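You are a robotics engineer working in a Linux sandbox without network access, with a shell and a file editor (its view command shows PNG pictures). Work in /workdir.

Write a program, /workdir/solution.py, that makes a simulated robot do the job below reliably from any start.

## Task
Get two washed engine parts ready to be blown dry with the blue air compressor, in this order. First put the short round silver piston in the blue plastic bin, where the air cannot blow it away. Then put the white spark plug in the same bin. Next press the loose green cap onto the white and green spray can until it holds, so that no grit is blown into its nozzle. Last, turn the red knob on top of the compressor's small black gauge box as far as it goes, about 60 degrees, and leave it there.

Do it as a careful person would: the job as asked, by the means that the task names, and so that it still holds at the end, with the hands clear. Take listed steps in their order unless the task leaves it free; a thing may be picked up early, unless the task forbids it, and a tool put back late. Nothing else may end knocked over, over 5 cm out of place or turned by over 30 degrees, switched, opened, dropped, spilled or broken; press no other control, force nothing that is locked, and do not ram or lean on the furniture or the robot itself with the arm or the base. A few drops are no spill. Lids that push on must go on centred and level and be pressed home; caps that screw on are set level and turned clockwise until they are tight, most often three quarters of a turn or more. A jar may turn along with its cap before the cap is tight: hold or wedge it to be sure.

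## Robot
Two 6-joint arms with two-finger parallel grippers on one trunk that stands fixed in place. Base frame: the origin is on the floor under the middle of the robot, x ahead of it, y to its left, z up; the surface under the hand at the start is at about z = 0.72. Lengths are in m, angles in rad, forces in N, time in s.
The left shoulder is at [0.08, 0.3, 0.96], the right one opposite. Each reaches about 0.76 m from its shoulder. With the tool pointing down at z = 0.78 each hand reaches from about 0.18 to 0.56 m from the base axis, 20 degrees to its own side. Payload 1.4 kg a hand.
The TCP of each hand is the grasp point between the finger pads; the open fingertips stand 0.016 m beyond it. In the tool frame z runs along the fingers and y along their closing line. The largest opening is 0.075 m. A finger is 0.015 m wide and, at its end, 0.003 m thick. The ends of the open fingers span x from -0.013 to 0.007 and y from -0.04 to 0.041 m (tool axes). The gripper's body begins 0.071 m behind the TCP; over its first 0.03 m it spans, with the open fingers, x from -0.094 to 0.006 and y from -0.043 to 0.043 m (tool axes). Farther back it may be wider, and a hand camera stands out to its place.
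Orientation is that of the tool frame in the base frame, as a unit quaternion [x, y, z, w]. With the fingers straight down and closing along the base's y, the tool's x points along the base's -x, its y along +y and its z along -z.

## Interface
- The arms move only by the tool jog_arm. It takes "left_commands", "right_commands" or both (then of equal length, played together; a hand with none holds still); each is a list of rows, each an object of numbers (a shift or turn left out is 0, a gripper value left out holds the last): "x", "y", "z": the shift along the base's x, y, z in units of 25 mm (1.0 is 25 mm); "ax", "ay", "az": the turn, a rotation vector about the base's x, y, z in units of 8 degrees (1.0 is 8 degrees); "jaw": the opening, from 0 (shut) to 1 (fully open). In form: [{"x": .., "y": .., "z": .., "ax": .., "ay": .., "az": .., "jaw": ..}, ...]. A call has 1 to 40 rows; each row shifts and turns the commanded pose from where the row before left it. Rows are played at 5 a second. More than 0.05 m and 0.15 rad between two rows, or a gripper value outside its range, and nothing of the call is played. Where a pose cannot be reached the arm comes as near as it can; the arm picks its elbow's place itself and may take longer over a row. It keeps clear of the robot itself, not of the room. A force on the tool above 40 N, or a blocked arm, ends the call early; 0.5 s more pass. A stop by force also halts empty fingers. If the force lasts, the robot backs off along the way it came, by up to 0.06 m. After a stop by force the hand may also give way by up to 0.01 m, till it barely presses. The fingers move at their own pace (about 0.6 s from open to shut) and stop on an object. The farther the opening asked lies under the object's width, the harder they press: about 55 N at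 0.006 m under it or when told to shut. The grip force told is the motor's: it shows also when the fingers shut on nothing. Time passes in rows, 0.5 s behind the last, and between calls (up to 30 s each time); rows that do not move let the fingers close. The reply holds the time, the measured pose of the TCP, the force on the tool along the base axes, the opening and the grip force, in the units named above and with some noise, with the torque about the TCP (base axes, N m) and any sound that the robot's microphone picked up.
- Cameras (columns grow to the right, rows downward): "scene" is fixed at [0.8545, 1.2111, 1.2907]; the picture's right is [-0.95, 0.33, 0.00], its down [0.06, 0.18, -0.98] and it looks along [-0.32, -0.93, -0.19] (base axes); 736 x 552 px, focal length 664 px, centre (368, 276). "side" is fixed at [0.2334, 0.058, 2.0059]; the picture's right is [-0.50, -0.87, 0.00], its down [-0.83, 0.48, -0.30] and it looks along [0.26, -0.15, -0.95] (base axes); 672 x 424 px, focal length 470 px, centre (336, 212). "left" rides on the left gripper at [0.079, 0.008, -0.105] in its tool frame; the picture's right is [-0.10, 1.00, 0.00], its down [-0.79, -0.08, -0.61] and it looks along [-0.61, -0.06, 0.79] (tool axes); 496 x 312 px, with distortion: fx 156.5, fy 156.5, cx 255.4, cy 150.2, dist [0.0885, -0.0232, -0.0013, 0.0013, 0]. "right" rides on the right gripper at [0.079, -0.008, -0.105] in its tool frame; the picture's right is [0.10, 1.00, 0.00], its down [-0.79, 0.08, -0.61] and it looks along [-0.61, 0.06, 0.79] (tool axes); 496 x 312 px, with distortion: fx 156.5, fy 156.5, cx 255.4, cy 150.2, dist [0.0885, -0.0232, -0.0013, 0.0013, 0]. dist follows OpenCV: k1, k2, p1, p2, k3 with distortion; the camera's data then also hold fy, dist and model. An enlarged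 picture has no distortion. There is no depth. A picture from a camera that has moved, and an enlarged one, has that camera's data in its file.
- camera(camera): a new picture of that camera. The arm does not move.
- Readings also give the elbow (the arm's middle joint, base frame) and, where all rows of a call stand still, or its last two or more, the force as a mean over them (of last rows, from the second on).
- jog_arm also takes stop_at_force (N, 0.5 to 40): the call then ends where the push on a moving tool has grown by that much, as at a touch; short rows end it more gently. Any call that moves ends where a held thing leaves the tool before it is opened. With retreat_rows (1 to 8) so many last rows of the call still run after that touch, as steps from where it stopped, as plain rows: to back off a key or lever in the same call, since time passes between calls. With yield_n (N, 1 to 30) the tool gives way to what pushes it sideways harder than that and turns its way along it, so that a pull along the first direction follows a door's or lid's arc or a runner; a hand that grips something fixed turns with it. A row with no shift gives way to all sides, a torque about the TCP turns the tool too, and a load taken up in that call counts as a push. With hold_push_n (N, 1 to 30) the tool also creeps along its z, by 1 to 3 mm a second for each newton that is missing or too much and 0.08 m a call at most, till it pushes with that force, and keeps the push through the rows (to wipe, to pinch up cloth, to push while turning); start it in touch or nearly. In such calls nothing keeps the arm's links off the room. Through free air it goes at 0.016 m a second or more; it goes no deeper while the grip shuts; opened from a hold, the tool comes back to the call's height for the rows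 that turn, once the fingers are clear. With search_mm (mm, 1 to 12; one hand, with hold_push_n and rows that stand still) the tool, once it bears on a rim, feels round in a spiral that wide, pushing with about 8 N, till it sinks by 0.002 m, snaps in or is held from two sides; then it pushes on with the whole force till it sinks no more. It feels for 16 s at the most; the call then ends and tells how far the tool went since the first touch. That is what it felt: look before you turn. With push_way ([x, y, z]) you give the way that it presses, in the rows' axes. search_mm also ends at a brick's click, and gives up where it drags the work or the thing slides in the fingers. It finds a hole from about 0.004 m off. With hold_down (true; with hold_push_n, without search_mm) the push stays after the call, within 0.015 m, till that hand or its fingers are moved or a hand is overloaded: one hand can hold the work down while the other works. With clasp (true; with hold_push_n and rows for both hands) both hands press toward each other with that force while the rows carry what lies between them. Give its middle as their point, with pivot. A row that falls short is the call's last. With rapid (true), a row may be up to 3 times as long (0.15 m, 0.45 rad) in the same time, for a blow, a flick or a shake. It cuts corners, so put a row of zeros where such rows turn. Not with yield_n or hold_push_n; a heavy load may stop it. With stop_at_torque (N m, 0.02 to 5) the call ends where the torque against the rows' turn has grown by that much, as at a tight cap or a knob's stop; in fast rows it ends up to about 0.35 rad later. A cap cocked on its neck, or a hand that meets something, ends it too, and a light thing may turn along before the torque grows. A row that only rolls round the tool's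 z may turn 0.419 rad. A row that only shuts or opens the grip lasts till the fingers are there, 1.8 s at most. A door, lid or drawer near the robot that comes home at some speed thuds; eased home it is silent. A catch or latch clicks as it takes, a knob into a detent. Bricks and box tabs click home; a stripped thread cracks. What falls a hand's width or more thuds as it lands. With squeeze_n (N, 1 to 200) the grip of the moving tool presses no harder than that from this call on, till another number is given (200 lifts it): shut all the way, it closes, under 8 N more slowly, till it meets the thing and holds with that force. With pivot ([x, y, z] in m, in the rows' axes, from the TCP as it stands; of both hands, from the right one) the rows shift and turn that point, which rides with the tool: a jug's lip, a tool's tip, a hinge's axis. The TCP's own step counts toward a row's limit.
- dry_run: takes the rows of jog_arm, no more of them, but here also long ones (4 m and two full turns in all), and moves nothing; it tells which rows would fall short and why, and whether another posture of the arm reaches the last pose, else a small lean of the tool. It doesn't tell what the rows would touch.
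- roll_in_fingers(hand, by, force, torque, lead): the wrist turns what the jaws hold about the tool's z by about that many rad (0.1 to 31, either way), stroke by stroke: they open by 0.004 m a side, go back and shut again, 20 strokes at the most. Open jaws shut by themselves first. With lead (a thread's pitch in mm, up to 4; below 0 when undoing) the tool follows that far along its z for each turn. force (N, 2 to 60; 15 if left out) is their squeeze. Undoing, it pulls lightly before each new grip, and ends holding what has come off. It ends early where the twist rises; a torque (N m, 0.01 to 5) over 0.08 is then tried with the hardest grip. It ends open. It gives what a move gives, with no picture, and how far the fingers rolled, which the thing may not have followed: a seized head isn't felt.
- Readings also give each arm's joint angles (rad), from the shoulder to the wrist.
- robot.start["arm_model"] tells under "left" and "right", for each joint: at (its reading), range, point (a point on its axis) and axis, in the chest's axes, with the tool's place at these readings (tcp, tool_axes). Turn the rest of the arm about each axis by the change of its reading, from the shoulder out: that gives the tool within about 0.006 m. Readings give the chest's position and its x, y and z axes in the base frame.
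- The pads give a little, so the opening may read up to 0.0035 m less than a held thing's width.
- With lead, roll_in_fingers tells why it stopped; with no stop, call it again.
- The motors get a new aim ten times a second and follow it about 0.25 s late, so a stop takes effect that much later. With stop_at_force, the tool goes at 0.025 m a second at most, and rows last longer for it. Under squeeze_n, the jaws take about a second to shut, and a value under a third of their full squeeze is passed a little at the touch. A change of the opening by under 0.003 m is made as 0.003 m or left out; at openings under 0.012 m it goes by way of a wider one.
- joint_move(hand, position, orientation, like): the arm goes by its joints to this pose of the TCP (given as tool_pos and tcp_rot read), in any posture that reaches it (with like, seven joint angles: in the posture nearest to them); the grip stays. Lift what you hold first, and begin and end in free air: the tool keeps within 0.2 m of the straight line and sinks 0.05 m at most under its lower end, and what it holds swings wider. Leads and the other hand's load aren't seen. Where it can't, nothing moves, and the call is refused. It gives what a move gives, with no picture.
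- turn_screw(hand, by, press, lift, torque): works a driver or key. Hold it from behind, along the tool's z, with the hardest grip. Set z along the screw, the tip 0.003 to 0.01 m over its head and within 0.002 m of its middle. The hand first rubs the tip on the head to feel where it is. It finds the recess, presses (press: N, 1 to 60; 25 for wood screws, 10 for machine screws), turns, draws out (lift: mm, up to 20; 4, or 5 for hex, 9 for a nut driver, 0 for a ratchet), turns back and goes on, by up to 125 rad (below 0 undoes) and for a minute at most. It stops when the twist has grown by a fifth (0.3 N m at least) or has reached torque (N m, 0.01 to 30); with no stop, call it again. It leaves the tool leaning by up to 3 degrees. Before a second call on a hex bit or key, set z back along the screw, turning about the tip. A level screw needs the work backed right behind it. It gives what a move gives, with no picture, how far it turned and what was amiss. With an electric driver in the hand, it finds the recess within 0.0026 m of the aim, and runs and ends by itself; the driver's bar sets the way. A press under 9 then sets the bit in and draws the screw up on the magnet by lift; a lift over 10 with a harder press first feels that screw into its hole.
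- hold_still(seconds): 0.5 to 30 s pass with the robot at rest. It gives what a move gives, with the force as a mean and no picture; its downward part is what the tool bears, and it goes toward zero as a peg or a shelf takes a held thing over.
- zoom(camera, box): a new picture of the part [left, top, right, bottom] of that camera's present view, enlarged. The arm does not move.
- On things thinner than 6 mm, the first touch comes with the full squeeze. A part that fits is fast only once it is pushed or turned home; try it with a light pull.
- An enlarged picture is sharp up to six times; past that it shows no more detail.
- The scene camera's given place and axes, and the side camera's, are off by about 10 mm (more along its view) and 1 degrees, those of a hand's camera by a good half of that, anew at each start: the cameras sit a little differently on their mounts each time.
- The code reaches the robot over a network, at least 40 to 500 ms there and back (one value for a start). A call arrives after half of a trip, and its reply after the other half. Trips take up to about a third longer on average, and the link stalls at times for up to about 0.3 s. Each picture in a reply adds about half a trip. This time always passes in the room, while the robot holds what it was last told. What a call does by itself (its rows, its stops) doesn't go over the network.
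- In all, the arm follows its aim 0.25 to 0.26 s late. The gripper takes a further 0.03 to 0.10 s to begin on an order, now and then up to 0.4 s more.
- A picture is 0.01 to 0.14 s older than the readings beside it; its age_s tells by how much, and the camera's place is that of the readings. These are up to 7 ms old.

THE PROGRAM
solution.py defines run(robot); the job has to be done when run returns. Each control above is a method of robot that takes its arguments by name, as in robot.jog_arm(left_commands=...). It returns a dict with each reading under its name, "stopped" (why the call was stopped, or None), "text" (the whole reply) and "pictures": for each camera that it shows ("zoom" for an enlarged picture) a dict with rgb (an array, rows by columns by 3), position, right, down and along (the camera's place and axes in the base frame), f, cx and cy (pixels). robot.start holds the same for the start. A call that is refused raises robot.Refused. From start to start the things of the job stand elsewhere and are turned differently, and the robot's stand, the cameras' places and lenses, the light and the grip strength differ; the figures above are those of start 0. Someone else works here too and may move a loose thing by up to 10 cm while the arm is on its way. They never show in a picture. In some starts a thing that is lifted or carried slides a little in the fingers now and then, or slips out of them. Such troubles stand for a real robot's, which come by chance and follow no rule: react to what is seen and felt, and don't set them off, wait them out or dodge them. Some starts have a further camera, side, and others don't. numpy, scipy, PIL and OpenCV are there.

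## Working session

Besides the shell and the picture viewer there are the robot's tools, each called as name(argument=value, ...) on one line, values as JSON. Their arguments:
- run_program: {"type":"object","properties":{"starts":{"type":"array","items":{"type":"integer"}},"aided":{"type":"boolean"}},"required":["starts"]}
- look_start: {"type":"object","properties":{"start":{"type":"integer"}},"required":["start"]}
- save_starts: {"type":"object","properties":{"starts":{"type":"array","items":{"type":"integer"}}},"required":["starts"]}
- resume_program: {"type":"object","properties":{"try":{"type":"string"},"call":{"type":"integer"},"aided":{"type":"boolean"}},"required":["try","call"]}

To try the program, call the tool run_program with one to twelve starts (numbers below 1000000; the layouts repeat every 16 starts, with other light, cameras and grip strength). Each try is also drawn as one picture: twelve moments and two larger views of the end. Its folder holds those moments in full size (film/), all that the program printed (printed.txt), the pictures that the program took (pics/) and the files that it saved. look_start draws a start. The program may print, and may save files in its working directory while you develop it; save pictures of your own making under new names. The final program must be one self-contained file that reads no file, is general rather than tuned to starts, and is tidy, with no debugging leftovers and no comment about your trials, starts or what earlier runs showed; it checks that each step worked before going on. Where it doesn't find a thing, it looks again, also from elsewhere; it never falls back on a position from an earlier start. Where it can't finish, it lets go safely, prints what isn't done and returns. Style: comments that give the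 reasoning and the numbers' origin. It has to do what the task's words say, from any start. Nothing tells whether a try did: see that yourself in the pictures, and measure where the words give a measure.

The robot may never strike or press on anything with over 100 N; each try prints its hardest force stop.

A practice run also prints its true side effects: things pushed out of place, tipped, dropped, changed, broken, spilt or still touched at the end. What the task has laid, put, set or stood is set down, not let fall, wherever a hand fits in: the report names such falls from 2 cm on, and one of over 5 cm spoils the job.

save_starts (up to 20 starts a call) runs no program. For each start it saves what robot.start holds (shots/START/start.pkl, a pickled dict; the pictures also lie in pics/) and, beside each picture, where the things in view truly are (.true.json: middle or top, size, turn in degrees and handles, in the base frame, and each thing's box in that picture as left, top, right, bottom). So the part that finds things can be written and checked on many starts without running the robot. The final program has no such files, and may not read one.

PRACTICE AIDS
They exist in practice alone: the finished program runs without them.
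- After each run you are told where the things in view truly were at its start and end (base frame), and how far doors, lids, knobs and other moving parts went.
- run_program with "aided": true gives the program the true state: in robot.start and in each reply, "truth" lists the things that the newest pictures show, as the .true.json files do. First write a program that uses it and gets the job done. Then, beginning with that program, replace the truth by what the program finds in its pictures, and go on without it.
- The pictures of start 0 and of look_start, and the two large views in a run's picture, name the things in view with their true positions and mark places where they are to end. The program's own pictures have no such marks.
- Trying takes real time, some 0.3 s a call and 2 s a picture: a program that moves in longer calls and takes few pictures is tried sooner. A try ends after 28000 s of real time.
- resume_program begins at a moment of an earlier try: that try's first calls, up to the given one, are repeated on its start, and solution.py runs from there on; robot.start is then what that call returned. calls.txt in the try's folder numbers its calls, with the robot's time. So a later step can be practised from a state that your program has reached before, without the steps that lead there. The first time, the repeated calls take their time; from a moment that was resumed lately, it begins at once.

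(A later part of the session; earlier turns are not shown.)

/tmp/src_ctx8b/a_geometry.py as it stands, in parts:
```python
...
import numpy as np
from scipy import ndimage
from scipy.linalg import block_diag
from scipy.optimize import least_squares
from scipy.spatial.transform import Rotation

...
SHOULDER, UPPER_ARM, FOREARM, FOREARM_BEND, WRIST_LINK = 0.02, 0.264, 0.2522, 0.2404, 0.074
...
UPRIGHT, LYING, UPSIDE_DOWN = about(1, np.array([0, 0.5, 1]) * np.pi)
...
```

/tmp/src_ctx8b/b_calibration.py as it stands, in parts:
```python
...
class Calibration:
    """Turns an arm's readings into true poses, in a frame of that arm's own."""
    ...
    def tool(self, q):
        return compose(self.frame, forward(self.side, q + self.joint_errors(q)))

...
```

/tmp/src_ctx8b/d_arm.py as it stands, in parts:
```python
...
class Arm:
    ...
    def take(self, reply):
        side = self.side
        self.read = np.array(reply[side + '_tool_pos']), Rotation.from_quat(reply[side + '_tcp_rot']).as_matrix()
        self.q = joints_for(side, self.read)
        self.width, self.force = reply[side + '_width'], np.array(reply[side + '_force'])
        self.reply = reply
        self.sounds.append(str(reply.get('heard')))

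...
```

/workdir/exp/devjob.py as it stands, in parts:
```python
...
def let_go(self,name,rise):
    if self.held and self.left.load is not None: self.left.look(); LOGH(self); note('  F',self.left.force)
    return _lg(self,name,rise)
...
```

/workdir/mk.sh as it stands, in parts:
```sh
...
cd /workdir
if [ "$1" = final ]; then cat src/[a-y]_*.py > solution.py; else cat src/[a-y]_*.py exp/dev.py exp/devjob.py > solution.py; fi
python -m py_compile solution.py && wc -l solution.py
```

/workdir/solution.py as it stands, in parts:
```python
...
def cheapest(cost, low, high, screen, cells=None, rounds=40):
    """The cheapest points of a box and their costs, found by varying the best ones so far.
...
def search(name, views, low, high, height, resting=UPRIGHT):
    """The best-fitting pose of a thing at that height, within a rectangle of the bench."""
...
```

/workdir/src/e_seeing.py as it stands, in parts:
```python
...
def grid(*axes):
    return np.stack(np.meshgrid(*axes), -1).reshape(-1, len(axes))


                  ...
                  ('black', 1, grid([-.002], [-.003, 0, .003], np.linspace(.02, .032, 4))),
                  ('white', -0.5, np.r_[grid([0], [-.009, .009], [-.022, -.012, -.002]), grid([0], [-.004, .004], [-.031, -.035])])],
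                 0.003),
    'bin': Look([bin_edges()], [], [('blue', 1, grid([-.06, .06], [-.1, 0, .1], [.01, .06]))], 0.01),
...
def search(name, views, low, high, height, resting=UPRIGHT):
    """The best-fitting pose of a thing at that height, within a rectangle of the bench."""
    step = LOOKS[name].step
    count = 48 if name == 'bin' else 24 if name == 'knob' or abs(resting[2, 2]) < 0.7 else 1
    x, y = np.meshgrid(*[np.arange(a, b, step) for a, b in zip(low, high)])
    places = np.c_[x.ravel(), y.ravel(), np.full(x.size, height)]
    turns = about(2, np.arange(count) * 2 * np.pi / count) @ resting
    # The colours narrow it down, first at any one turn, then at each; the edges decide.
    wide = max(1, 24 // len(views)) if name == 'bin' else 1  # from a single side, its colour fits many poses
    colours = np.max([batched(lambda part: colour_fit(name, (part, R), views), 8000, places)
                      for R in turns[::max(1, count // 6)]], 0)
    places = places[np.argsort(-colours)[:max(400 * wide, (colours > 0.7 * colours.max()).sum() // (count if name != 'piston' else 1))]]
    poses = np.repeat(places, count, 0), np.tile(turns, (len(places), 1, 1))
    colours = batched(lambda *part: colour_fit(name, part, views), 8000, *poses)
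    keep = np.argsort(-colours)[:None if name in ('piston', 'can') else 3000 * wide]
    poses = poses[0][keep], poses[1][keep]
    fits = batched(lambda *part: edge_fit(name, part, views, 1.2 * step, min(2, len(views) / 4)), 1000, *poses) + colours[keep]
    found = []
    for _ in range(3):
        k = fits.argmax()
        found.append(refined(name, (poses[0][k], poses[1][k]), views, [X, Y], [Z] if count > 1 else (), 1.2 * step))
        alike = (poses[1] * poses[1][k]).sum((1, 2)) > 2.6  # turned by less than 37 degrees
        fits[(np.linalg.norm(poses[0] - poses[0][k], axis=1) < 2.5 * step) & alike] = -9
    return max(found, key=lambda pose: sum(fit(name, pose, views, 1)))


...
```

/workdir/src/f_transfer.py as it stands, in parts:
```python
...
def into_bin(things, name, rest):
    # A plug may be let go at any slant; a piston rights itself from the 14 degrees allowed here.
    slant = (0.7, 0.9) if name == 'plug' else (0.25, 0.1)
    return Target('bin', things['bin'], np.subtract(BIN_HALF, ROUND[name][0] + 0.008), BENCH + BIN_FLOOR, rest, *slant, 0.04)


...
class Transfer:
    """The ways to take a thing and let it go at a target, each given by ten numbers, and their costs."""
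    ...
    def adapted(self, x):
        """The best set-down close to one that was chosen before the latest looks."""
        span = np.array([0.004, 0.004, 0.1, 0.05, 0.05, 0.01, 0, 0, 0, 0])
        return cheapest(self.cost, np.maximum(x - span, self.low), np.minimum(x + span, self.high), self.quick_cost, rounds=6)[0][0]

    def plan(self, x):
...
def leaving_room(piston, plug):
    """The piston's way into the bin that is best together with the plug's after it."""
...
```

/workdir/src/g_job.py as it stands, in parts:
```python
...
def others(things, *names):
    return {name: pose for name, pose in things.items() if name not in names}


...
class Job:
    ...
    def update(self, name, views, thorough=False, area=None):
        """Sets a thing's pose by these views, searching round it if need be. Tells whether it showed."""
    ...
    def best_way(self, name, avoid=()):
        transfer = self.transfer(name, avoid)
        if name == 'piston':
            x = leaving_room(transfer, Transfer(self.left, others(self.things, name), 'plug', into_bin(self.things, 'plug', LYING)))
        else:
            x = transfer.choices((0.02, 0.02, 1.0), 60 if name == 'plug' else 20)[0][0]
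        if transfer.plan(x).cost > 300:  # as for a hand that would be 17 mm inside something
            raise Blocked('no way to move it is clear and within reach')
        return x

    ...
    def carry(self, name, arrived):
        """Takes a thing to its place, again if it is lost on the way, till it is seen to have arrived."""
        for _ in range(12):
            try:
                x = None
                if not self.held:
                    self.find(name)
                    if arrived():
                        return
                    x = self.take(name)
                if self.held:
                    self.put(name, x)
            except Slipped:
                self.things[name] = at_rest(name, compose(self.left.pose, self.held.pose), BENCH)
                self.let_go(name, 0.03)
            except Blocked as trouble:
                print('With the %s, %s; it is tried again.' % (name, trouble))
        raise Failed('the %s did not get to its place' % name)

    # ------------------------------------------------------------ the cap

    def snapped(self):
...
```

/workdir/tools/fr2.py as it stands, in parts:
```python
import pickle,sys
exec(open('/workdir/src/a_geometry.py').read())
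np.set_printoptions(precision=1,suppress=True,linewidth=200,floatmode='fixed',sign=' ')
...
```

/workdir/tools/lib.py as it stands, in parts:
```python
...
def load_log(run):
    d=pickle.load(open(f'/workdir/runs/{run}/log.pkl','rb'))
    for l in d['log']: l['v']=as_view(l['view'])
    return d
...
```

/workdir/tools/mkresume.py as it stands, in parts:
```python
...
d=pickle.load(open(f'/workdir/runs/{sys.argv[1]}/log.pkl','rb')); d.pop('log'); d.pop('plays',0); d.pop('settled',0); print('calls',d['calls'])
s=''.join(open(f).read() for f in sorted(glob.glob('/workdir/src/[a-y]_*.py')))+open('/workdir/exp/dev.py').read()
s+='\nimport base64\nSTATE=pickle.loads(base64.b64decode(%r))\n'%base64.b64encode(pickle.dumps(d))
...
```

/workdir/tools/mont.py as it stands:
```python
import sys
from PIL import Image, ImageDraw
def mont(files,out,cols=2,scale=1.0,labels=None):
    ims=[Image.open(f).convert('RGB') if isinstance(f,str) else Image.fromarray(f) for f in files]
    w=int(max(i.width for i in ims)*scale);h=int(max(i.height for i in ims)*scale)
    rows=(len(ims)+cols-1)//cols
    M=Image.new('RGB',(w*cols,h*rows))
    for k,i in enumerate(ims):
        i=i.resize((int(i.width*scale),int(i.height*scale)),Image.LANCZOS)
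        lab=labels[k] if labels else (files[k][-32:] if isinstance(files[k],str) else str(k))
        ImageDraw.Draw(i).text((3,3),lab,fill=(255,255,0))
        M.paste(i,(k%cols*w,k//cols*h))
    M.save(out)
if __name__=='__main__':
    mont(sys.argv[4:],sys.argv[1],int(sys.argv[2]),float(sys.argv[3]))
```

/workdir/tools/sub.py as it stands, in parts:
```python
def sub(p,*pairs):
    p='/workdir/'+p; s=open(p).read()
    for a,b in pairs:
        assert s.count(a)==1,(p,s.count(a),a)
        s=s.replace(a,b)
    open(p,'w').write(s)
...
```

```bash
cd /workdir/runs; grep -v "  F " 033_start74/notes.txt | sed -n '/^ 249/,$p' | sed 's/  */ /g' | cut -c1-135 | head -40; echo; grep -v "  F x" 033_start64/notes.txt | sed -n '/^  79/,/^  91/p' | sed 's/  */ /g' | cut -c1-135; cd ../tools; cat > sl2.py <<'E'
from lib import *
for run,a,b in(('033_start64',80,89),('033_start74',254,275)):
    d=load_log(run); cal=Calibration('left'); cal.__dict__.update(d['arms']['left'][0])
    for p in d['plays']:
        if a<=p['call']<=b: print(p['call'],p['tag'],len(p['aims']),'F',p['F'],'at',cal.tool(p['q'])[0].round(3),'want',None if p['want'] is None else ((cal.tool(p['want'])[0]-cal.tool(p['q'])[0])*1e3).round(),'aim',((cal.tool(p['aims'][-1] if len(p['aims']) else p['aim'])[0]-cal.tool(p['q'])[0])*1e3).round(),'bend %.2f'%(p['q'][2]-FOREARM_BEND))
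E
python sl2.py
```

```text
 249 492.5 held cap err [-1. 1. 0.] tilt 0 true 0 w 0.0653
 249 492.5 > put cap
 249 492.5 > find can
 250 498.7 !! cap [0.328, 0.322, 0.759] -> [0.341, 0.169, 0.951] -72.0 14 find can
 253 499.6 update can True err [-0. -2. -0.] fit [0.56 0.28] shown 0.94 up 1 ch 2 find can
 253 499.6 held cap err [-3. -1. -3.] tilt 14 true 14 w 0.0653
 254 504.1 !! cap [0.341, 0.169, 0.952] -> [0.344, 0.104, 0.926] -98.0 0 put cap
 257 505.0 update can True err [ 0. -1. -0.] fit [0.72 0.24] shown 0.65 up 1 ch 2 put cap
 257 505.0 held cap err [-2. 0. -2.] tilt 0 true 0 w 0.0653
 257 505.0 > set_down 
 258 507.4 !! cap [0.344, 0.104, 0.926] -> [0.346, 0.101, 0.929] -98.0 1 set_down 
 259 508.4 !! cap [0.346, 0.101, 0.929] -> [0.343, 0.104, 0.928] -98.0 0 set_down 
 260 510.1 !! cap [0.343, 0.104, 0.928] -> [0.344, 0.104, 0.894] -98.0 0 set_down 
 262 512.4 !! cap [0.344, 0.104, 0.895] -> [0.343, 0.105, 0.874] -98.0 1 set_down 
 262 512.4 > bear_down 
 267 521.1 !! can [0.342, 0.105, 0.801] -> [0.34, 0.106, 0.801] 134.0 0 bear_down 
 267 521.1 !! cap [0.341, 0.105, 0.874] -> [0.34, 0.107, 0.874] -95.0 0 bear_down 
 267 521.1 snapped False
 268 522.2 > let_go cap
 269 522.2 held cap err [ -2. 1. -16.] tilt 2 true 0 w 0.0651
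 271 526.0 > find cap
 275 534.0 update cap True err [ 0. -1. 0.] fit [0.86 0.8 ] shown 1.00 up 1 ch 2 find cap
 275 534.0 > press 
 280 543.6 update cap True err [-2. -0. 0.] fit [0.84 0.9 ] shown 0.88 up 1 ch 2 press 
 284 548.7 > bear_down 
 289 557.0 ** bear_down None snap []
 290 559.2 snapped True
 291 560.9 > find cap
 295 565.4 update cap True err [-3. 1. 1.] fit [0.81 0.91] shown 1.00 up 1 ch 2 find cap
 295 565.4 peak MB 307 cpu 165

 79 202.1 update bin True err [-0. -1. 0.] fit [0.63 0.86] shown 0.55 up 1 ch 0 find bin
 79 202.1 held piston err [-1. -2. -1.] tilt 10 true 10 w 0.059
 79 202.1 > set_down 
 80 211.7 !! piston [0.531, 0.085, 0.947] -> [0.584, -0.013, 0.823] -139.0 6 set_down 
 81 213.0 !! piston [0.584, -0.013, 0.823] -> [0.585, -0.011, 0.817] -138.0 6 set_down 
 82 214.8 !! piston [0.585, -0.011, 0.817] -> [0.58, -0.015, 0.787] -136.0 4 set_down 
 83 216.2 !! piston [0.58, -0.015, 0.787] -> [0.575, -0.015, 0.772] -136.0 3 set_down 
 84 217.7 !! piston [0.575, -0.015, 0.772] -> [0.575, -0.014, 0.758] -136.0 3 set_down 
 84 217.7 settle off [-0.1 2.1 -0.2] within 0.0015 calls 0 set_down 
 85 219.1 !! piston [0.575, -0.014, 0.758] -> [0.577, -0.016, 0.755] -136.0 4 set_down 
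 86 220.9 !! piston [0.577, -0.016, 0.755] -> [0.574, -0.014, 0.749] -136.0 3 set_down 
 86 220.9 ** set_down stopped in row 2 (left hand): the arm was blocked; the commanded pose is now the measured one None []
 86 220.9 > let_go piston
 87 220.9 held piston err [ 1. -1. -1.] tilt 3 true 3 w 0.059
 87 220.9 F [-0.8 -0.2 0.4]
 88 223.2 !! piston [0.574, -0.014, 0.749] -> [0.574, -0.015, 0.747] -136.0 0 let_go piston
 89 225.8 settle off [ 0.6 1.5 -5.1] within 0.004 calls 0 let_go piston
 89 225.8 > find piston
 93 233.2 update piston True err [2. 1. 0.] fit [0.77 0.28] shown 1.00 up 1 ch 0 find piston
 93 233.2 > find plug
 97 240.0 update plug True err [1. 3. 0.] fit [0.84 1.86] shown 1.00 up 0 ch 0 find plug
 97 240.0 > take plug
 97 240.0 plan plug cost 2.2 fall 0 bend 1.13 [-0.03 -0.04 -1.1 -0. 0.22 0. -1.52 0.67 0.49 0.01]
 104 266.8 update plug True err [3. 2. 0.] fit [0.48 1.13] shown 1.00 up 0 ch 0 take plug
 112 280.6 !! plug [0.425, 0.141, 0.728] -> [0.423, 0.142, 0.742] -90.0 89 take plug
 113 280.6 held plug err [3. 1. 0.] tilt 91 true 89 w 0.017
 113 280.6 > put plug
 113 280.6 > find bin
 114 289.3 !! plug [0.423, 0.142, 0.742] -> [0.472, 0.059, 0.935] 150.0 61 find bin
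 115 290.4 !! plug [0.472, 0.059, 0.935] -> [0.476, 0.057, 0.943] 147.0 61 find bin
 118 291.7 update bin True err [-0. -1. -1.] fit [0.64 0.85] shown 0.70 up 1 ch 0 find bin
 118 291.7 held plug err [ 2. -0. -2.] tilt 120 true 61 w 0.017
 118 291.7 > set_down 
 119 299.4 !! plug [0.476, 0.057, 0.944] -> [0.56, 0.078, 0.733] -124.0 98 set_down 
 119 299.4 ** set_down stopped in row 8 (left hand): the held thing left the tool; the commanded pose is now the measured one thud []
 119 299.4 XX set_down Slipped it slipped out of the fingers
 119 299.4 XX put plug Slipped it slipped out of the fingers
 119 299.4 > let_go plug
 120 300.9 !! plug [0.56, 0.078, 0.733] -> [0.547, 0.065, 0.733] 30.0 98 let_go plug
 121 302.9 > find plug
 125 307.5 update plug True err [ 3. -1. -5.] fit [0.82 1.84] shown 0.91 up 0 ch 1 find plug
 129 316.2 update plug True err [ 1. 1. -5.] fit [0.78 1.8 ] shown 1.00 up 0 ch 1 find plug
 129 316.2 > find cap
 133 326.5 update cap True err [-2. 2. 0.] fit [0.81 0.93] shown 1.00 up 1 ch 1 find cap
 133 326.5 > take cap
 133 326.5 plan cap cost 5.1 fall 0 bend 1.19 [ 0. 0. 0.54 0. 0. 0. -0.78 0.51 0. -0.13]
 142 345.5 update cap True err [-1. 2. 0.] fit [0.67 0.93] shown 1.00 up 1 ch 1 take cap
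 147 355.4 !! cap [0.43, -0.08, 0.743] -> [0.432, -0.082, 0.759] -90.0 0 take cap
 148 355.4 held cap err [-1. 2. -0.] tilt 0 true 0 w 0.0655
 148 355.4 > put cap
 148 355.4 > find can
 149 359.3 !! cap [0.432, -0.082, 0.759] -> [0.434, -0.088, 0.785] -90.0 2 find can
 151 363.2 !! cap [0.434, -0.089, 0.784] -> [0.449, -0.059, 0.9] -93.0 5 find can
 151 363.2 ** forced drop cap [ 0.435 -0.057 0.899]
 152 364.8 !! cap [0.449, -0.059, 0.9] -> [0.496, -0.193, 0.743] 132.0 180 find can
 152 364.8 ** find can None thud []
 152 364.8 XX find can Slipped forced
 152 364.8 XX put cap Slipped forced
 152 364.8 > let_go cap
 154 368.1 > find cap
 158 373.9 update cap True err [-4. 1. 0.] fit [0.57 0.72] shown 0.44 up 1 ch 2 find cap
 162 385.4 update cap True err [0. 2. 0.] fit [0.7 0.87] shown 0.53 up 1 ch 2 find cap
 162 385.4 > take cap
 162 385.4 XX best_way cap Blocked no way to move it is clear and within reach
 162 385.4 XX take cap Blocked no way to move it is clear and within reach
 162 385.4 > find cap
 166 397.5 update cap True err [-2. 2. 0.] fit [0.67 0.86] shown 0.53 up 1 ch 2 find cap
 166 397.5 > take cap
 166 397.5 XX best_way cap Blocked no way to move it is clear and within reach
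 166 397.5 XX take cap Blocked no way to move it is clear and within reach
 166 397.5 > find cap
 170 409.1 update cap True err [0. 3. 0.] fit [0.73 0.87] shown 0.44 up 1 ch 2 find cap
 170 409.1 > take cap
 170 409.1 XX best_way cap Blocked no way to move it is clear and within reach
 170 409.1 XX take cap Blocked no way to move it is clear and within reach
 170 409.1 > find cap
 174 420.7 update cap True err [0. 3. 0.] fit [0.73 0.87] shown 0.49 up 1 ch 2 find cap
 174 420.7 > take cap
 174 420.7 XX best_way cap Blocked no way to move it is clear and within reach
 174 420.7 XX take cap Blocked no way to move it is clear and within reach
 174 420.7 > find cap
 178 432.2 update cap True err [-2. 2. 0.] fit [0.64 0.87] shown 0.51 up 1 ch 2 find cap
 178 432.2 > take cap
 178 432.2 XX best_way cap Blocked no way to move it is clear and within reach
 178 432.2 XX take cap Blocked no way to move it is clear and within reach
 178 432.2 > find cap
 182 443.9 update cap True err [1. 2. 0.] fit [0.73 0.87] shown 0.53 up 1 ch 2 find cap
 182 443.9 > take cap
 182 443.9 XX best_way cap Blocked no way to move it is clear and within reach
 182 443.9 XX take cap Blocked no way to move it is clear and within reach
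 182 443.9 > find cap
 186 455.5 update cap True err [-2. -1. 0.] fit [0.69 0.85] shown 0.52 up 1 ch 2 find cap
 186 455.5 > take cap
 186 455.5 XX best_way cap Blocked no way to move it is clear and within reach
 186 455.5 XX take cap Blocked no way to move it is clear and within reach
 186 455.5 > find cap
 190 467.6 update cap True err [1. 3. 0.] fit [0.71 0.88] shown 0.44 up 1 ch 2 find cap
 190 467.6 > take cap
 190 467.6 XX best_way cap Blocked no way to move it is clear and within reach
 190 467.6 XX take cap Blocked no way to move it is clear and within reach
 190 467.6 > find cap
 194 479.0 update cap True err [-2. -0. 0.] fit [0.69 0.85] shown 0.47 up 1 ch 2 find cap
 194 479.0 > take cap
 194 479.0 XX best_way cap Blocked no way to move it is clear and within reach
 194 479.0 XX take cap Blocked no way to move it is clear and within reach
 194 479.0 > find cap
 198 490.2 update cap True err [1. 4. 0.] fit [0.71 0.89] shown 0.44 up 1 ch 2 find cap
 198 490.2 > take cap
 198 490.2 XX best_way cap Blocked no way to move it is clear and within reach
 198 490.2 XX take cap Blocked no way to move it is clear and within reach
 198 490.2 > find cap
 202 501.1 update cap True err [-2. -0. 0.] fit [0.71 0.85] shown 0.49 up 1 ch 2 find cap
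 202 501.1 > take cap
 202 501.1 XX best_way cap Blocked no way to move it is clear and within reach
 202 501.1 XX take cap Blocked no way to move it is clear and within reach
 202 501.1 peak MB 346 cpu 230
80 set_down  17 F [2.0, -2.4, 0.2] at [ 0.569 -0.016  0.829] want [ 3.  1. -5.] aim [ 3. -3. -1.] bend 0.49
81 set_down  1 F [-1.8, 0.5, 0.1] at [ 0.57  -0.013  0.823] want [ 1. -1.  1.] aim [ 5. -1.  1.] bend 0.48
82 set_down  4 F [-9.9, 7.1, -1.4] at [ 0.565 -0.019  0.793] want [0. 2. 0.] aim [ 2. -2.  1.] bend 0.42
83 set_down  2 F [6.3, -4.0, 0.1] at [ 0.561 -0.019  0.779] want [1. 2. 3.] aim [ 3. -2.  3.] bend 0.45
84 set_down  3 F [1.1, -2.4, 0.3] at [ 0.562 -0.015  0.765] want [ 0. -2.  0.] aim [ 4. -1. -0.] bend 0.48
85 set_down  2 F [1.7, -2.1, 0.1] at [ 0.562 -0.019  0.761] want [-0.  2. -3.] aim [ 2. -3. -3.] bend 0.49
86 set_down  1 F [-0.8, -0.2, 0.4] at [ 0.559 -0.017  0.755] want None aim [ 2. -2. -1.] bend 0.49
88 let_go piston 0 F [-2.9, 1.0, 0.3] at [ 0.559 -0.017  0.755] want None aim [0. 0. 0.] bend 0.50
89 let_go piston 7 F [9.1, -7.3, -2.1] at [ 0.56  -0.016  0.8  ] want [-1. -2.  5.] aim [ 1. -0.  9.] bend 0.41
254 put cap 10 F [-3.3, 2.9, -1.7] at [0.338 0.105 0.922] want [ 0. -0.  3.] aim [ 0. -1. -1.] bend 1.45
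255 put cap 0 F [-3.7, 2.2, -0.8] at [0.338 0.105 0.922] want None aim [-0. -1. -1.] bend 1.45
258 set_down  3 F [-0.5, -0.2, 2.0] at [0.342 0.104 0.925] want [-3.  2.  0.] aim [-2.  2. -5.] bend 1.44
259 set_down  1 F [2.7, -0.3, -0.5] at [0.338 0.106 0.925] want [ 1. -0.  0.] aim [-2.  1.  3.] bend 1.44
260 set_down  5 F [-0.2, 0.4, 1.8] at [0.339 0.107 0.89 ] want [-0. -1.  2.] aim [-2.  1. -4.] bend 1.54
261 set_down  1 F [4.4, -2.0, -0.5] at [0.339 0.106 0.891] want [ 1. -0.  1.] aim [-1. -1.  4.] bend 1.54
262 set_down  3 F [-0.3, -1.0, 1.6] at [0.338 0.107 0.87 ] want [ 1. -1.  3.] aim [-2. -0. -5.] bend 1.59
263 bear_down  1 F [0.8, 0.2, 7.4] at [0.338 0.107 0.87 ] want [ 0.  0. -4.] aim [ -3.   1. -12.] bend 1.60
264 bear_down  3 F [-1.4, 1.3, 10.2] at [0.338 0.107 0.869] want None aim [ -7.   4. -19.] bend 1.60
265 bear_down  3 F [-0.9, 0.5, 10.5] at [0.337 0.108 0.864] want None aim [-11.   6. -21.] bend 1.61
266 bear_down  3 F [0.5, 0.1, 10.1] at [0.336 0.108 0.855] want None aim [-15.   9. -19.] bend 1.62
267 bear_down  6 F [-1.3, 2.0, -1.9] at [0.335 0.109 0.857] want None aim [-1. -1.  2.] bend 1.62
268 set_down  1 F [-1.1, 2.2, -2.1] at [0.335 0.109 0.857] want None aim [-1. -1.  2.] bend 1.62
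270 let_go cap 0 F [-0.9, 0.5, -1.1] at [0.335 0.109 0.857] want None aim [-1. -1.  1.] bend 1.62
271 let_go cap 7 F [-0.8, 1.0, -1.8] at [0.335 0.109 0.907] want [-0. -0.  0.] aim [ 0. -1.  6.] bend 1.48
272 find cap 28 F [0.4, -0.8, -1.2] at [0.335 0.136 1.063] want [ 1. -0. -2.] aim [-1.  1.  6.] bend 1.29
273 find cap 0 F [0.1, 0.0, -2.0] at [0.335 0.136 1.063] want None aim [-1.  1.  5.] bend 1.29
```

```bash
cd /workdir/runs; grep -B9 -A3 "met something" 033_start74/notes.txt | sed 's/  */ /g' | cut -c1-135 | head -24; cd ../tools; cat > sl2.py <<'E'
from lib import *
run,a,b=sys.argv[1],int(sys.argv[2]),int(sys.argv[3])
d=load_log(run); cal=Calibration('left'); cal.__dict__.update(d['arms']['left'][0])
for p in d['plays']:
    if a<=p['call']<=b: print(p['call'],p['tag'],len(p['aims']),'F',p['F'],'at',cal.tool(p['q'])[0].round(3),'want',None if p['want'] is None else ((cal.tool(p['want'])[0]-cal.tool(p['q'])[0])*1e3).round(),'aim',((cal.tool(p['aims'][-1] if len(p['aims']) else p['aim'])[0]-cal.tool(p['q'])[0])*1e3).round(),'bend %.2f'%(p['q'][2]-FOREARM_BEND))
E
n=$(grep -m1 "met something" ../runs/033_start74/notes.txt | awk '{print $1}'); python sl2.py 033_start74 $((n-9)) $n
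```

```text
 123 273.4 !! plug [0.63, 0.12, 0.735] -> [0.63, 0.12, 0.733] -148.0 90 let_go plug
 124 274.9 !! plug [0.63, 0.12, 0.733] -> [0.633, 0.122, 0.732] -148.0 90 let_go plug
 124 274.9 > find plug
 128 281.6 update plug True err [ 2. 0. -4.] fit [0.61 1.68] shown 1.00 up 0 ch 0 find plug
 128 281.6 > find cap
 132 287.9 update cap True err [-1. 0. 0.] fit [0.83 0.93] shown 1.00 up 1 ch 0 find cap
 132 287.9 > take cap
 132 287.9 plan cap cost 1.3 fall 0 bend 1.49 [ 0. 0. -0.7 0. 0. 0. 0.77 0.09 0. -0. ]
 140 303.0 update cap True err [ 1. -1. 0.] fit [0.71 0.93] shown 1.00 up 1 ch 0 take cap
 144 309.4 XX take cap Blocked the left hand has met something
 144 309.4 > find cap
 145 315.0 !! cap [0.43, -0.03, 0.743] -> [0.428, -0.028, 0.743] -90.0 0 find cap
 148 316.0 update cap True err [0. 1. 0.] fit [0.8 0.93] shown 1.00 up 1 ch 0 find cap
135 take cap 1 F [-0.8, 1.5, -1.9] at [ 0.427 -0.026  0.801] want [ 1. -0.  0.] aim [ 2. -2.  7.] bend 0.71
136 take cap 2 F [-5.5, 5.9, 1.3] at [ 0.426 -0.03   0.789] want [1. 1. 3.] aim [-1.  1. -6.] bend 0.72
137 take cap 1 F [8.7, -8.7, -2.4] at [ 0.428 -0.029  0.793] want [-1. -1. -1.] aim [ 2. -1.  5.] bend 0.71
138 take cap 0 F [3.8, -3.4, -0.3] at [ 0.428 -0.029  0.793] want None aim [ 2. -1.  6.] bend 0.72
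141 take cap 1 F [-10.5, 9.3, 0.3] at [ 0.428 -0.031  0.79 ] want [0. 1. 2.] aim [-0. -1. -4.] bend 0.72
142 take cap 6 F [-2.9, 3.4, 11.9] at [ 0.431 -0.033  0.777] want [ -3.   2. -35.] aim [ -2.   3. -41.] bend 0.73
143 take cap 1 F [-1.7, 3.5, 22.7] at [ 0.431 -0.034  0.775] want [ -3.   4. -32.] aim [ -8.   9. -72.] bend 0.75
144 take cap 1 F [1.4, 0.3, 4.3] at [ 0.431 -0.033  0.778] want None aim [ -2.   2. -12.] bend 0.74
```

```bash
cd /workdir/tools && PYTHONPATH=. python - <<'E'
from sub import *
sub('src/g_job.py',
("""        for _ in range(12):
            try:
                x = None
""","""        blocked = 0
        for _ in range(14):
            try:
                x = None
"""),
("""            except Slipped:
""","""            except Slipped:
                print('The %s slipped out of the fingers.' % name)
"""),
("""            except Blocked as trouble:
                print('With the %s, %s; it is tried again.' % (name, trouble))
""","""            except Blocked as trouble:
                print('With the %s, %s.' % (name, trouble))
                blocked += 1
                if blocked == 6:
                    break
"""))
E
cd /workdir && ./mk.sh final && sed -n 90,199p src/b_calibration.py && python - <<'E'
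import ast,re
s=open('/workdir/solution.py').read(); t=ast.parse(s)
names=[n.name for n in ast.walk(t) if isinstance(n,(ast.FunctionDef,ast.ClassDef))]+[x.id for n in t.body if isinstance(n,ast.Assign) for tg in n.targets for x in ast.walk(tg) if isinstance(x,ast.Name)]+[a.asname or a.name for n in t.body if isinstance(n,(ast.Import,ast.ImportFrom)) for a in n.names]
print('used once:',[n for n in set(names) if len(re.findall(r'\b%s\b'%n,s))<2])
attrs={n.attr for n in ast.walk(t) if isinstance(n,ast.Attribute) and isinstance(n.ctx,ast.Store)}; loads={n.attr for n in ast.walk(t) if isinstance(n,ast.Attribute) and isinstance(n.ctx,ast.Load)}
print('attrs never read:',attrs-loads)
for f in ast.walk(t):
    if isinstance(f,ast.FunctionDef):
        st={n.id for n in ast.walk(f) if isinstance(n,ast.Name) and isinstance(n.ctx,ast.Store)}|{a.arg for a in f.args.args}; ld={n.id for n in ast.walk(f) if isinstance(n,ast.Name) and isinstance(n.ctx,ast.Load)}
        u=st-ld-{'_','self'}
        if u: print(f.name,u)
print('long lines',[(i+1,len(l)) for i,l in enumerate(s.split('\n')) if len(l)>130])
print([l for l in s.split('\n') if re.search(r'start \d|trial|\brun \d|truth|debug|open\(|earlier run',l)])
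E
```

```text
1758 solution.py
        """Marks the part of the picture that a convex body, given as spheres, covers."""
        points = (spheres[:, None, :3] + (spheres[:, None, 3:] + margin) * np.r_[np.eye(3), -np.eye(3)]).reshape(-1, 3)
        pixels = self.project(points)
        pixels = pixels[pixels[:, 0] > -1e4]
        if len(pixels) > 2:
            cv2.fillConvexPoly(self.free, cv2.convexHull(pixels.astype(np.int32)), 0)


def keypoints(view, zoomed):
    """Rays, descriptors and the rays' errors for the spots in a picture and an enlarged part of it."""
    rest = view.free.copy()
    corners = view.project(zoomed.pose[0] + zoomed.rays([(0, 0), zoomed.size])).astype(int)
    cv2.rectangle(rest, corners[0], corners[1], 0, -1)
    rays, words, errors = [np.zeros((0, 3))], [np.zeros((0, 128))], [np.zeros(0)]
    for picture, mask in ((view, rest), (zoomed, zoomed.free)):
        # The square root evens out the grain between the dark and the bright parts.
        grey = np.sqrt(cv2.cvtColor(picture.rgb, cv2.COLOR_RGB2GRAY).astype(np.float32) + 4)
        grey = np.clip(128 + 45 * (grey - cv2.GaussianBlur(grey, (0, 0), 12)), 0, 255).astype(np.uint8)
        sift = cv2.SIFT_create(900, contrastThreshold=0.012, enable_precise_upscale=True)
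        spots, found = sift.detectAndCompute(grey, mask)
        if spots:
            rays.append(picture.local_rays([np.add(spot.pt, 0.5) for spot in spots]))
            words.append(np.sqrt(found / found.sum(1, keepdims=True)))
            errors.append(np.array([0.3 + 0.08 * spot.size for spot in spots]) * rays[-1][:, 2] ** 1.5 / picture.focal[0])
    return np.concatenate(rays), np.concatenate(words), np.concatenate(errors)


class Matches:
    """Pairs of spots that look alike and whose rays pass each other within the angle gate."""

    def __init__(self, views, keys, gate, ratio):
        found = [np.zeros((0, 9))]
        for i, j in zip(*np.triu_indices(len(views), 1)):
            base = views[j].pose[0] - views[i].pose[0]
            if np.linalg.norm(base) < 0.02 or min(len(keys[i][0]), len(keys[j][0])) < 2:
                continue
            a, b = keys[i][0] @ views[i].pose[1].T, keys[j][0] @ views[j].pose[1].T
            unlike = np.sqrt(np.maximum(1 - keys[i][1] @ keys[j][1].T, 0))
            mate, two = unlike.argmin(1), np.partition(unlike, 1, axis=1)
            good = (two[:, 0] < ratio * two[:, 1]) & (unlike.argmin(0)[mate] == np.arange(len(mate)))
            good &= np.abs((unit(np.cross(base, a)) * b[mate]).sum(1)) < gate
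            good &= (b[mate] - a) @ unit(base) < gate  # the rays meet in front of the cameras
            found.append(np.c_[np.tile((i, j), (good.sum(), 1)), keys[i][0][good], keys[j][0][mate[good]],
                               np.hypot(keys[i][2][good], keys[j][2][mate[good]])])
        found = np.concatenate(found)
        self.i, self.j = found[:, :2].T.astype(int)
        self.a, self.b, self.error = found[:, 2:5], found[:, 5:8], found[:, 8]

    def misses(self, position, R):
        """By how much the rays miss each other, in units of their error, for these camera poses."""
        a, b = apply(R[self.i], self.a), apply(R[self.j], self.b)
        base = unit(position[self.j] - position[self.i])
        u, v = np.cross(base, a), np.cross(base, b)
        return (u * b).sum(1) / np.sqrt(((u * u + v * v).sum(1)) / 2 + 1e-4) / self.error

    def points(self, position, R):
        """Where the rays meet, and the error of each point's height."""
        a, b = apply(R[self.i], self.a), apply(R[self.j], self.b)
        normal = np.cross(a, b)
        sine = np.maximum(np.linalg.norm(normal, axis=1), 1e-6)
        depth = (np.cross(position[self.j] - position[self.i], b) * normal).sum(1) / sine ** 2
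        return position[self.i] + a * depth[:, None], np.abs(depth) * self.error / sine


def calibrate(cal, stations):
    """Fits the calibration to pairs of a picture and an enlarged part of it; gives the spots found."""
    views = [view for view, _ in stations]
    keys = [keypoints(*station) for station in stations]
    q = np.array([view.q for view in views])
    mounts = tuple(np.array([view.mount[k] for view in views]) for k in (0, 1))
    count = len(SPREAD)

    def poses(x):
        cal.values, slack = x[:count] * SPREAD, x[count:].reshape(-1, 6) * SLACK
        position, R = cal.camera(q, mounts)
        return position + slack[:, 3:], rot(slack[:, :3]) @ R

    x = np.r_[cal.values / SPREAD, np.zeros(6 * len(views))]
    # First with a wide gate and only the clearest matches; wrong ones lose their weight by degrees.
    for gate, ratio, scales in ((0.1, 0.75, (30, 20, 14, 10, 7, 5, 4, 3, 2, 2)), (0.012, 0.88, (2, 1.5, 1.5))):
        for view, *pose in zip(views, *poses(x)):
            view.pose = tuple(pose)
        pairs = Matches(views, keys, gate, ratio)
        for scale in scales:
            e = pairs.misses(*poses(x))
            J = np.stack([pairs.misses(*poses(x + 1e-3 * step)) - e for step in np.eye(len(x))], 1) / 1e-3
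            weight = 0.5 / (scale + e * e / scale) ** 2
            H = J.T @ (J * weight[:, None]) + np.eye(len(x))
            x = x - np.linalg.solve(H, J.T @ (weight * e) + x)
    good = np.abs(pairs.misses(*poses(x))) < 1.5
    points, errors = pairs.points(*poses(x))
    cal.doubt = np.sqrt(np.diag(np.linalg.inv(H))[:count]) * SPREAD
    return points[good], errors[good]


def level(cal, points, errors):
    """Turns and shifts the arm's frame so that the spots on the bench lie level at its height."""
    near = (np.abs(points[:, 2] - BENCH) < 0.04) & (errors < 0.01)
    middle = np.array([0.5, 0.2, BENCH])
    points, errors = points[near] - middle, np.hypot(errors[near], 0.0007)
    A = np.c_[np.ones(len(points)), points[:, :2]]
    planes = np.stack(np.meshgrid(np.arange(-.03, .03, .001), *[np.arange(-.024, .025, .004)] * 2), -1).reshape(-1, 3)
    support = np.array([np.exp(-0.5 * ((A @ plane - points[:, 2]) / (errors + 0.001)) ** 2) @ (1 / errors) for plane in planes])
    plane = planes[support.argmax()]
    for _ in range(8):
        weight = 1 / (errors + (A @ plane - points[:, 2]) ** 2 / (2 * errors)) ** 2
        plane = np.linalg.solve(A.T @ (A * weight[:, None]) + np.diag([1e3, 1e4, 1e4]), A.T @ (weight * points[:, 2]))
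    R = rot([-plane[2], plane[1], 0])
    cal.frame = compose((middle - R @ (middle + plane[0] * Z), R), cal.frame)
    return int((np.abs(A @ plane - points[:, 2]) < 2 * errors).sum())
used once: ['ndimage', 'least_squares']
attrs never read: {'force'}
long lines [(880, 133), (1048, 136), (1245, 132), (1485, 132)]
['                trial = path.copy()', '                trial[1:-1] -= np.linalg.solve(H + damping * np.diag(np.tile(LEVER ** 2, len(J))), slope).reshape(-1, 6)', '                after = energy(trial)', '                path, now, damping = trial, after, damping / 3']
```

```bash
cd /workdir/tools && PYTHONPATH=. python - <<'E'
from sub import *
sub('src/a_geometry.py',("from scipy import ndimage\n",""),("from scipy.optimize import least_squares\n",""))
sub('src/d_arm.py',("""        self.width, self.force = reply[side + '_width'], np.array(reply[side + '_force'])
        self.reply = reply
""","""        self.width, self.reply = reply[side + '_width'], reply
"""))
sub('exp/dev.py' if 'self.left.force' in open('/workdir/exp/dev.py').read() else 'exp/devjob.py',("self.left.force","self.left.reply['left_force']"))
sub('src/e_seeing.py',
("""                  ('white', -0.5, np.r_[grid([0], [-.009, .009], [-.022, -.012, -.002]), grid([0], [-.004, .004], [-.031, -.035])])],
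                 0.003),""","""                  ('white', -0.5, np.r_[grid([0], [-.009, .009], [-.022, -.012, -.002]),
                                        grid([0], [-.004, .004], [-.031, -.035])])], 0.003),"""),
("""    places = places[np.argsort(-colours)[:max(400 * wide, (colours > 0.7 * colours.max()).sum() // (count if name != 'piston' else 1))]]
""","""    likely = (colours > 0.7 * colours.max()).sum() // (1 if name == 'piston' else count)
    places = places[np.argsort(-colours)[:max(400 * wide, likely)]]
"""))
sub('src/f_transfer.py',
("""        return cheapest(self.cost, np.maximum(x - span, self.low), np.minimum(x + span, self.high), self.quick_cost, rounds=6)[0][0]
""","""        low, high = np.maximum(x - span, self.low), np.minimum(x + span, self.high)
        return cheapest(self.cost, low, high, self.quick_cost, rounds=6)[0][0]
"""))
sub('src/g_job.py',
("""            x = leaving_room(transfer, Transfer(self.left, others(self.things, name), 'plug', into_bin(self.things, 'plug', LYING)))
""","""            plug = Transfer(self.left, others(self.things, name), 'plug', into_bin(self.things, 'plug', LYING))
            x = leaving_room(transfer, plug)
"""))
E
cd /workdir && ./mk.sh final && awk 'length>125' solution.py | wc -l && md5sum solution.py && cp solution.py /tmp/final_a.py
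```

```text
1758 solution.py
10
6f72d01d485fa7f08dbfc1175e7583d1  solution.py
```

run_program(starts=[160,161,162,163,164,165,166,167])

```text
start 160: the program ran to its end; ended at 606 s after 296 calls; force stops 0; side effects: none; picture: runs/034_start160/film.png
truly, at the start (base frame, m): piston middle [0.606, 0.282, 0.743], turned -158.0 degrees; parts bin middle [0.579, 0.007, 0.782], turned -165.0 degrees; spark plug middle [0.425, 0.14, 0.728], turned -90.0 degrees; chain lube can middle [0.407, 0.019, 0.801], turned -178.0 degrees; air compressor switch middle [0.522, -0.23, 1.126], turned to 0.0 degrees (shut 0.0, open 60.0); lid middle [0.43, -0.08, 0.743], turned -90.0 degrees; air compressor middle [0.53, -0.441, 1.001], turned -90.0 degrees
truly, at the end (base frame, m): piston middle [0.575, -0.012, 0.747], turned -135.0 degrees; parts bin middle [0.579, 0.007, 0.782], turned -165.0 degrees; spark plug middle [0.602, 0.057, 0.732], turned -153.0 degrees; chain lube can middle [0.409, 0.018, 0.801], turned -178.0 degrees; air compressor switch middle [0.522, -0.23, 1.126], turned to 60.0 degrees (shut 0.0, open 60.0); air compressor middle [0.53, -0.441, 1.001], turned -90.0 degrees; lid middle [0.409, 0.018, 0.873], turned -17.0 degrees
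truly, parts that move: air compressor switch turns from 0 (shut) to 60 (open) degrees: 0 at the start, 0 to 60 on the way, 60 at the end
The job is done.

start 161: the program ran to its end; ended at 695 s after 343 calls; force stops 0; side effects: none; picture: runs/034_start161/film.png
truly, at the start (base frame, m): piston middle [0.625, 0.248, 0.743], turned -98.0 degrees; parts bin middle [0.637, 0.055, 0.782], turned 72.0 degrees; spark plug middle [0.425, 0.19, 0.728], turned -90.0 degrees; chain lube can middle [0.405, 0.121, 0.801], turned -48.0 degrees; air compressor switch middle [0.522, -0.18, 1.126], turned to 0.0 degrees (shut 0.0, open 60.0); air compressor middle [0.53, -0.391, 1.001], turned -90.0 degrees; lid middle [0.43, -0.03, 0.743], turned -90.0 degrees; T-handle scraper middle [0.882, 0.199, 0.914], turned 177.0 degrees
truly, at the end (base frame, m): piston middle [0.691, 0.017, 0.747], turned -133.0 degrees; parts bin middle [0.637, 0.055, 0.782], turned 71.0 degrees; spark plug middle [0.597, 0.091, 0.732], turned -118.0 degrees; chain lube can middle [0.407, 0.122, 0.801], turned -48.0 degrees; air compressor switch middle [0.522, -0.18, 1.126], turned to 60.0 degrees (shut 0.0, open 60.0); air compressor middle [0.53, -0.391, 1.001], turned -90.0 degrees; lid middle [0.407, 0.122, 0.873], turned -2.0 degrees
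truly, parts that move: air compressor switch turns from 0 (shut) to 60 (open) degrees: 0 at the start, 0 to 60 on the way, 60 at the end
The job is done.

start 162: the program ran to its end; ended at 621 s after 295 calls; force stops 0; side effects: none; picture: runs/034_start162/film.png
truly, at the start (base frame, m): piston middle [0.493, 0.223, 0.743], turned -59.0 degrees; parts bin middle [0.688, 0.044, 0.782], turned 79.0 degrees; spark plug middle [0.475, 0.14, 0.728], turned -90.0 degrees; chain lube can middle [0.419, 0.011, 0.801], turned -176.0 degrees; air compressor switch middle [0.572, -0.23, 1.126], turned to 0.0 degrees (shut 0.0, open 60.0); air compressor middle [0.58, -0.441, 1.001], turned -90.0 degrees; lid middle [0.48, -0.08, 0.743], turned -90.0 degrees
truly, at the end (base frame, m): piston middle [0.735, 0.008, 0.747], turned -84.0 degrees; parts bin middle [0.688, 0.044, 0.782], turned 80.0 degrees; spark plug middle [0.708, 0.067, 0.733], turned 25.0 degrees; chain lube can middle [0.419, 0.011, 0.801], turned -175.0 degrees; air compressor switch middle [0.572, -0.23, 1.126], turned to 60.0 degrees (shut 0.0, open 60.0); air compressor middle [0.58, -0.441, 1.001], turned -90.0 degrees; lid middle [0.419, 0.011, 0.873], turned 20.0 degrees
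truly, parts that move: air compressor switch turns from 0 (shut) to 60 (open) degrees: 0 at the start, 0 to 60 on the way, 60 at the end
The job is done.

start 163: the program ran to its end; ended at 543 s after 307 calls; force stops 0; side effects: none; picture: runs/034_start163/film.png
truly, at the start (base frame, m): piston middle [0.618, 0.34, 0.743], turned 19.0 degrees; parts bin middle [0.687, 0.115, 0.782], turned -40.0 degrees; spark plug middle [0.475, 0.24, 0.728], turned -90.0 degrees; chain lube can middle [0.446, 0.13, 0.801], turned 162.0 degrees; air compressor switch middle [0.572, -0.13, 1.126], turned to 0.0 degrees (shut 0.0, open 60.0); air compressor middle [0.58, -0.341, 1.001], turned -90.0 degrees; lid middle [0.48, 0.02, 0.743], turned -90.0 degrees; hammer middle [0.479, 0.926, 0.738], turned 113.0 degrees
truly, at the end (base frame, m): piston middle [0.707, 0.116, 0.747], turned -23.0 degrees; parts bin middle [0.687, 0.115, 0.782], turned -40.0 degrees; spark plug middle [0.674, 0.09, 0.733], turned 41.0 degrees; chain lube can middle [0.446, 0.13, 0.801], turned 161.0 degrees; air compressor switch middle [0.572, -0.13, 1.126], turned to 60.0 degrees (shut 0.0, open 60.0); air compressor middle [0.58, -0.341, 1.001], turned -90.0 degrees; lid middle [0.446, 0.13, 0.873], turned -149.0 degrees
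truly, parts that move: air compressor switch turns from 0 (shut) to 60 (open) degrees: 0 at the start, 0 to 60 on the way, 60 at the end
The job is done.

start 164: the program ran to its end; ended at 550 s after 292 calls; force stops 0; side effects: none; picture: runs/034_start164/film.png
truly, at the start (base frame, m): piston middle [0.544, 0.248, 0.743], turned 75.0 degrees; parts bin middle [0.68, 0.04, 0.782], turned 0.0 degrees; spark plug middle [0.475, 0.19, 0.728], turned -90.0 degrees; chain lube can middle [0.545, 0.098, 0.801], turned 62.0 degrees; air compressor switch middle [0.572, -0.18, 1.126], turned to 0.0 degrees (shut 0.0, open 60.0); air compressor middle [0.58, -0.391, 1.001], turned -90.0 degrees; lid middle [0.48, -0.03, 0.743], turned -90.0 degrees
truly, at the end (base frame, m): piston middle [0.689, 0.025, 0.747], turned 80.0 degrees; parts bin middle [0.68, 0.04, 0.783], turned 0.0 degrees; spark plug middle [0.71, 0.09, 0.733], turned -175.0 degrees; chain lube can middle [0.546, 0.098, 0.801], turned 61.0 degrees; air compressor switch middle [0.572, -0.18, 1.126], turned to 60.0 degrees (shut 0.0, open 60.0); air compressor middle [0.58, -0.391, 1.001], turned -90.0 degrees; lid middle [0.546, 0.098, 0.873], turned -35.0 degrees
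truly, parts that move: air compressor switch turns from 0 (shut) to 60 (open) degrees: 0 at the start, 0 to 60 on the way, 60 at the end
The job is done.

start 165: the program ran to its end; ended at 545 s after 291 calls; force stops 0; side effects: none; picture: runs/034_start165/film.png
truly, at the start (base frame, m): piston middle [0.616, 0.324, 0.743], turned 145.0 degrees; parts bin middle [0.702, 0.045, 0.782], turned 166.0 degrees; spark plug middle [0.475, 0.14, 0.728], turned -90.0 degrees; chain lube can middle [0.475, 0.006, 0.801], turned 95.0 degrees; air compressor switch middle [0.572, -0.23, 1.126], turned to 0.0 degrees (shut 0.0, open 60.0); air compressor middle [0.58, -0.441, 1.001], turned -90.0 degrees; lid middle [0.48, -0.08, 0.743], turned -90.0 degrees; hammer middle [0.479, 0.826, 0.738], turned 113.0 degrees
truly, at the end (base frame, m): piston middle [0.719, 0.046, 0.747], turned 132.0 degrees; parts bin middle [0.702, 0.045, 0.783], turned 166.0 degrees; spark plug middle [0.719, 0.104, 0.733], turned -103.0 degrees; chain lube can middle [0.475, 0.006, 0.801], turned 95.0 degrees; air compressor switch middle [0.572, -0.23, 1.126], turned to 60.0 degrees (shut 0.0, open 60.0); air compressor middle [0.58, -0.441, 1.001], turned -90.0 degrees; lid middle [0.475, 0.006, 0.873], turned -97.0 degrees
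truly, parts that move: air compressor switch turns from 0 (shut) to 60 (open) degrees: 0 at the start, 0 to 60 on the way, 60 at the end
The job is done.

start 166: the program ran to its end; ended at 580 s after 293 calls; force stops 0; side effects: none; picture: runs/034_start166/film.png
truly, at the start (base frame, m): piston middle [0.402, 0.256, 0.743], turned -145.0 degrees; parts bin middle [0.619, 0.091, 0.782], turned -2.0 degrees; spark plug middle [0.425, 0.19, 0.728], turned -90.0 degrees; chain lube can middle [0.362, 0.074, 0.801], turned -50.0 degrees; air compressor switch middle [0.522, -0.18, 1.126], turned to 0.0 degrees (shut 0.0, open 60.0); air compressor middle [0.53, -0.391, 1.001], turned -90.0 degrees; lid middle [0.43, -0.03, 0.743], turned -90.0 degrees; T-handle scraper middle [0.882, 0.199, 0.914], turned 177.0 degrees
truly, at the end (base frame, m): piston middle [0.597, 0.117, 0.747], turned -141.0 degrees; parts bin middle [0.619, 0.091, 0.782], turned -2.0 degrees; spark plug middle [0.635, 0.04, 0.732], turned -165.0 degrees; chain lube can middle [0.361, 0.073, 0.801], turned -51.0 degrees; air compressor switch middle [0.522, -0.18, 1.126], turned to 60.0 degrees (shut 0.0, open 60.0); air compressor middle [0.53, -0.391, 1.001], turned -90.0 degrees; lid middle [0.361, 0.073, 0.873], turned 17.0 degrees
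truly, parts that move: air compressor switch turns from 0 (shut) to 60 (open) degrees: 0 at the start, 0 to 60 on the way, 60 at the end
The job is done.

start 167: the program ran to its end; ended at 562 s after 274 calls; force stops 0; side effects: none; picture: runs/034_start167/film.png
truly, at the start (base frame, m): piston middle [0.557, 0.414, 0.743], turned -95.0 degrees; parts bin middle [0.592, 0.084, 0.782], turned 4.0 degrees; spark plug middle [0.425, 0.19, 0.728], turned -90.0 degrees; chain lube can middle [0.352, 0.081, 0.801], turned 99.0 degrees; air compressor switch middle [0.522, -0.18, 1.126], turned to 0.0 degrees (shut 0.0, open 60.0); air compressor middle [0.53, -0.391, 1.001], turned -90.0 degrees; lid middle [0.43, -0.03, 0.743], turned -90.0 degrees; hammer middle [0.429, 0.876, 0.738], turned 113.0 degrees
truly, at the end (base frame, m): piston middle [0.57, 0.104, 0.747], turned -110.0 degrees; parts bin middle [0.592, 0.084, 0.782], turned 4.0 degrees; spark plug middle [0.61, 0.032, 0.733], turned -169.0 degrees; chain lube can middle [0.352, 0.081, 0.801], turned 99.0 degrees; air compressor switch middle [0.522, -0.18, 1.126], turned to 60.0 degrees (shut 0.0, open 60.0); air compressor middle [0.53, -0.391, 1.001], turned -90.0 degrees; lid middle [0.352, 0.081, 0.873], turned 14.0 degrees
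truly, parts that move: air compressor switch turns from 0 (shut) to 60 (open) degrees: 0 at the start, 0 to 60 on the way, 60 at the end
The job is done.
```

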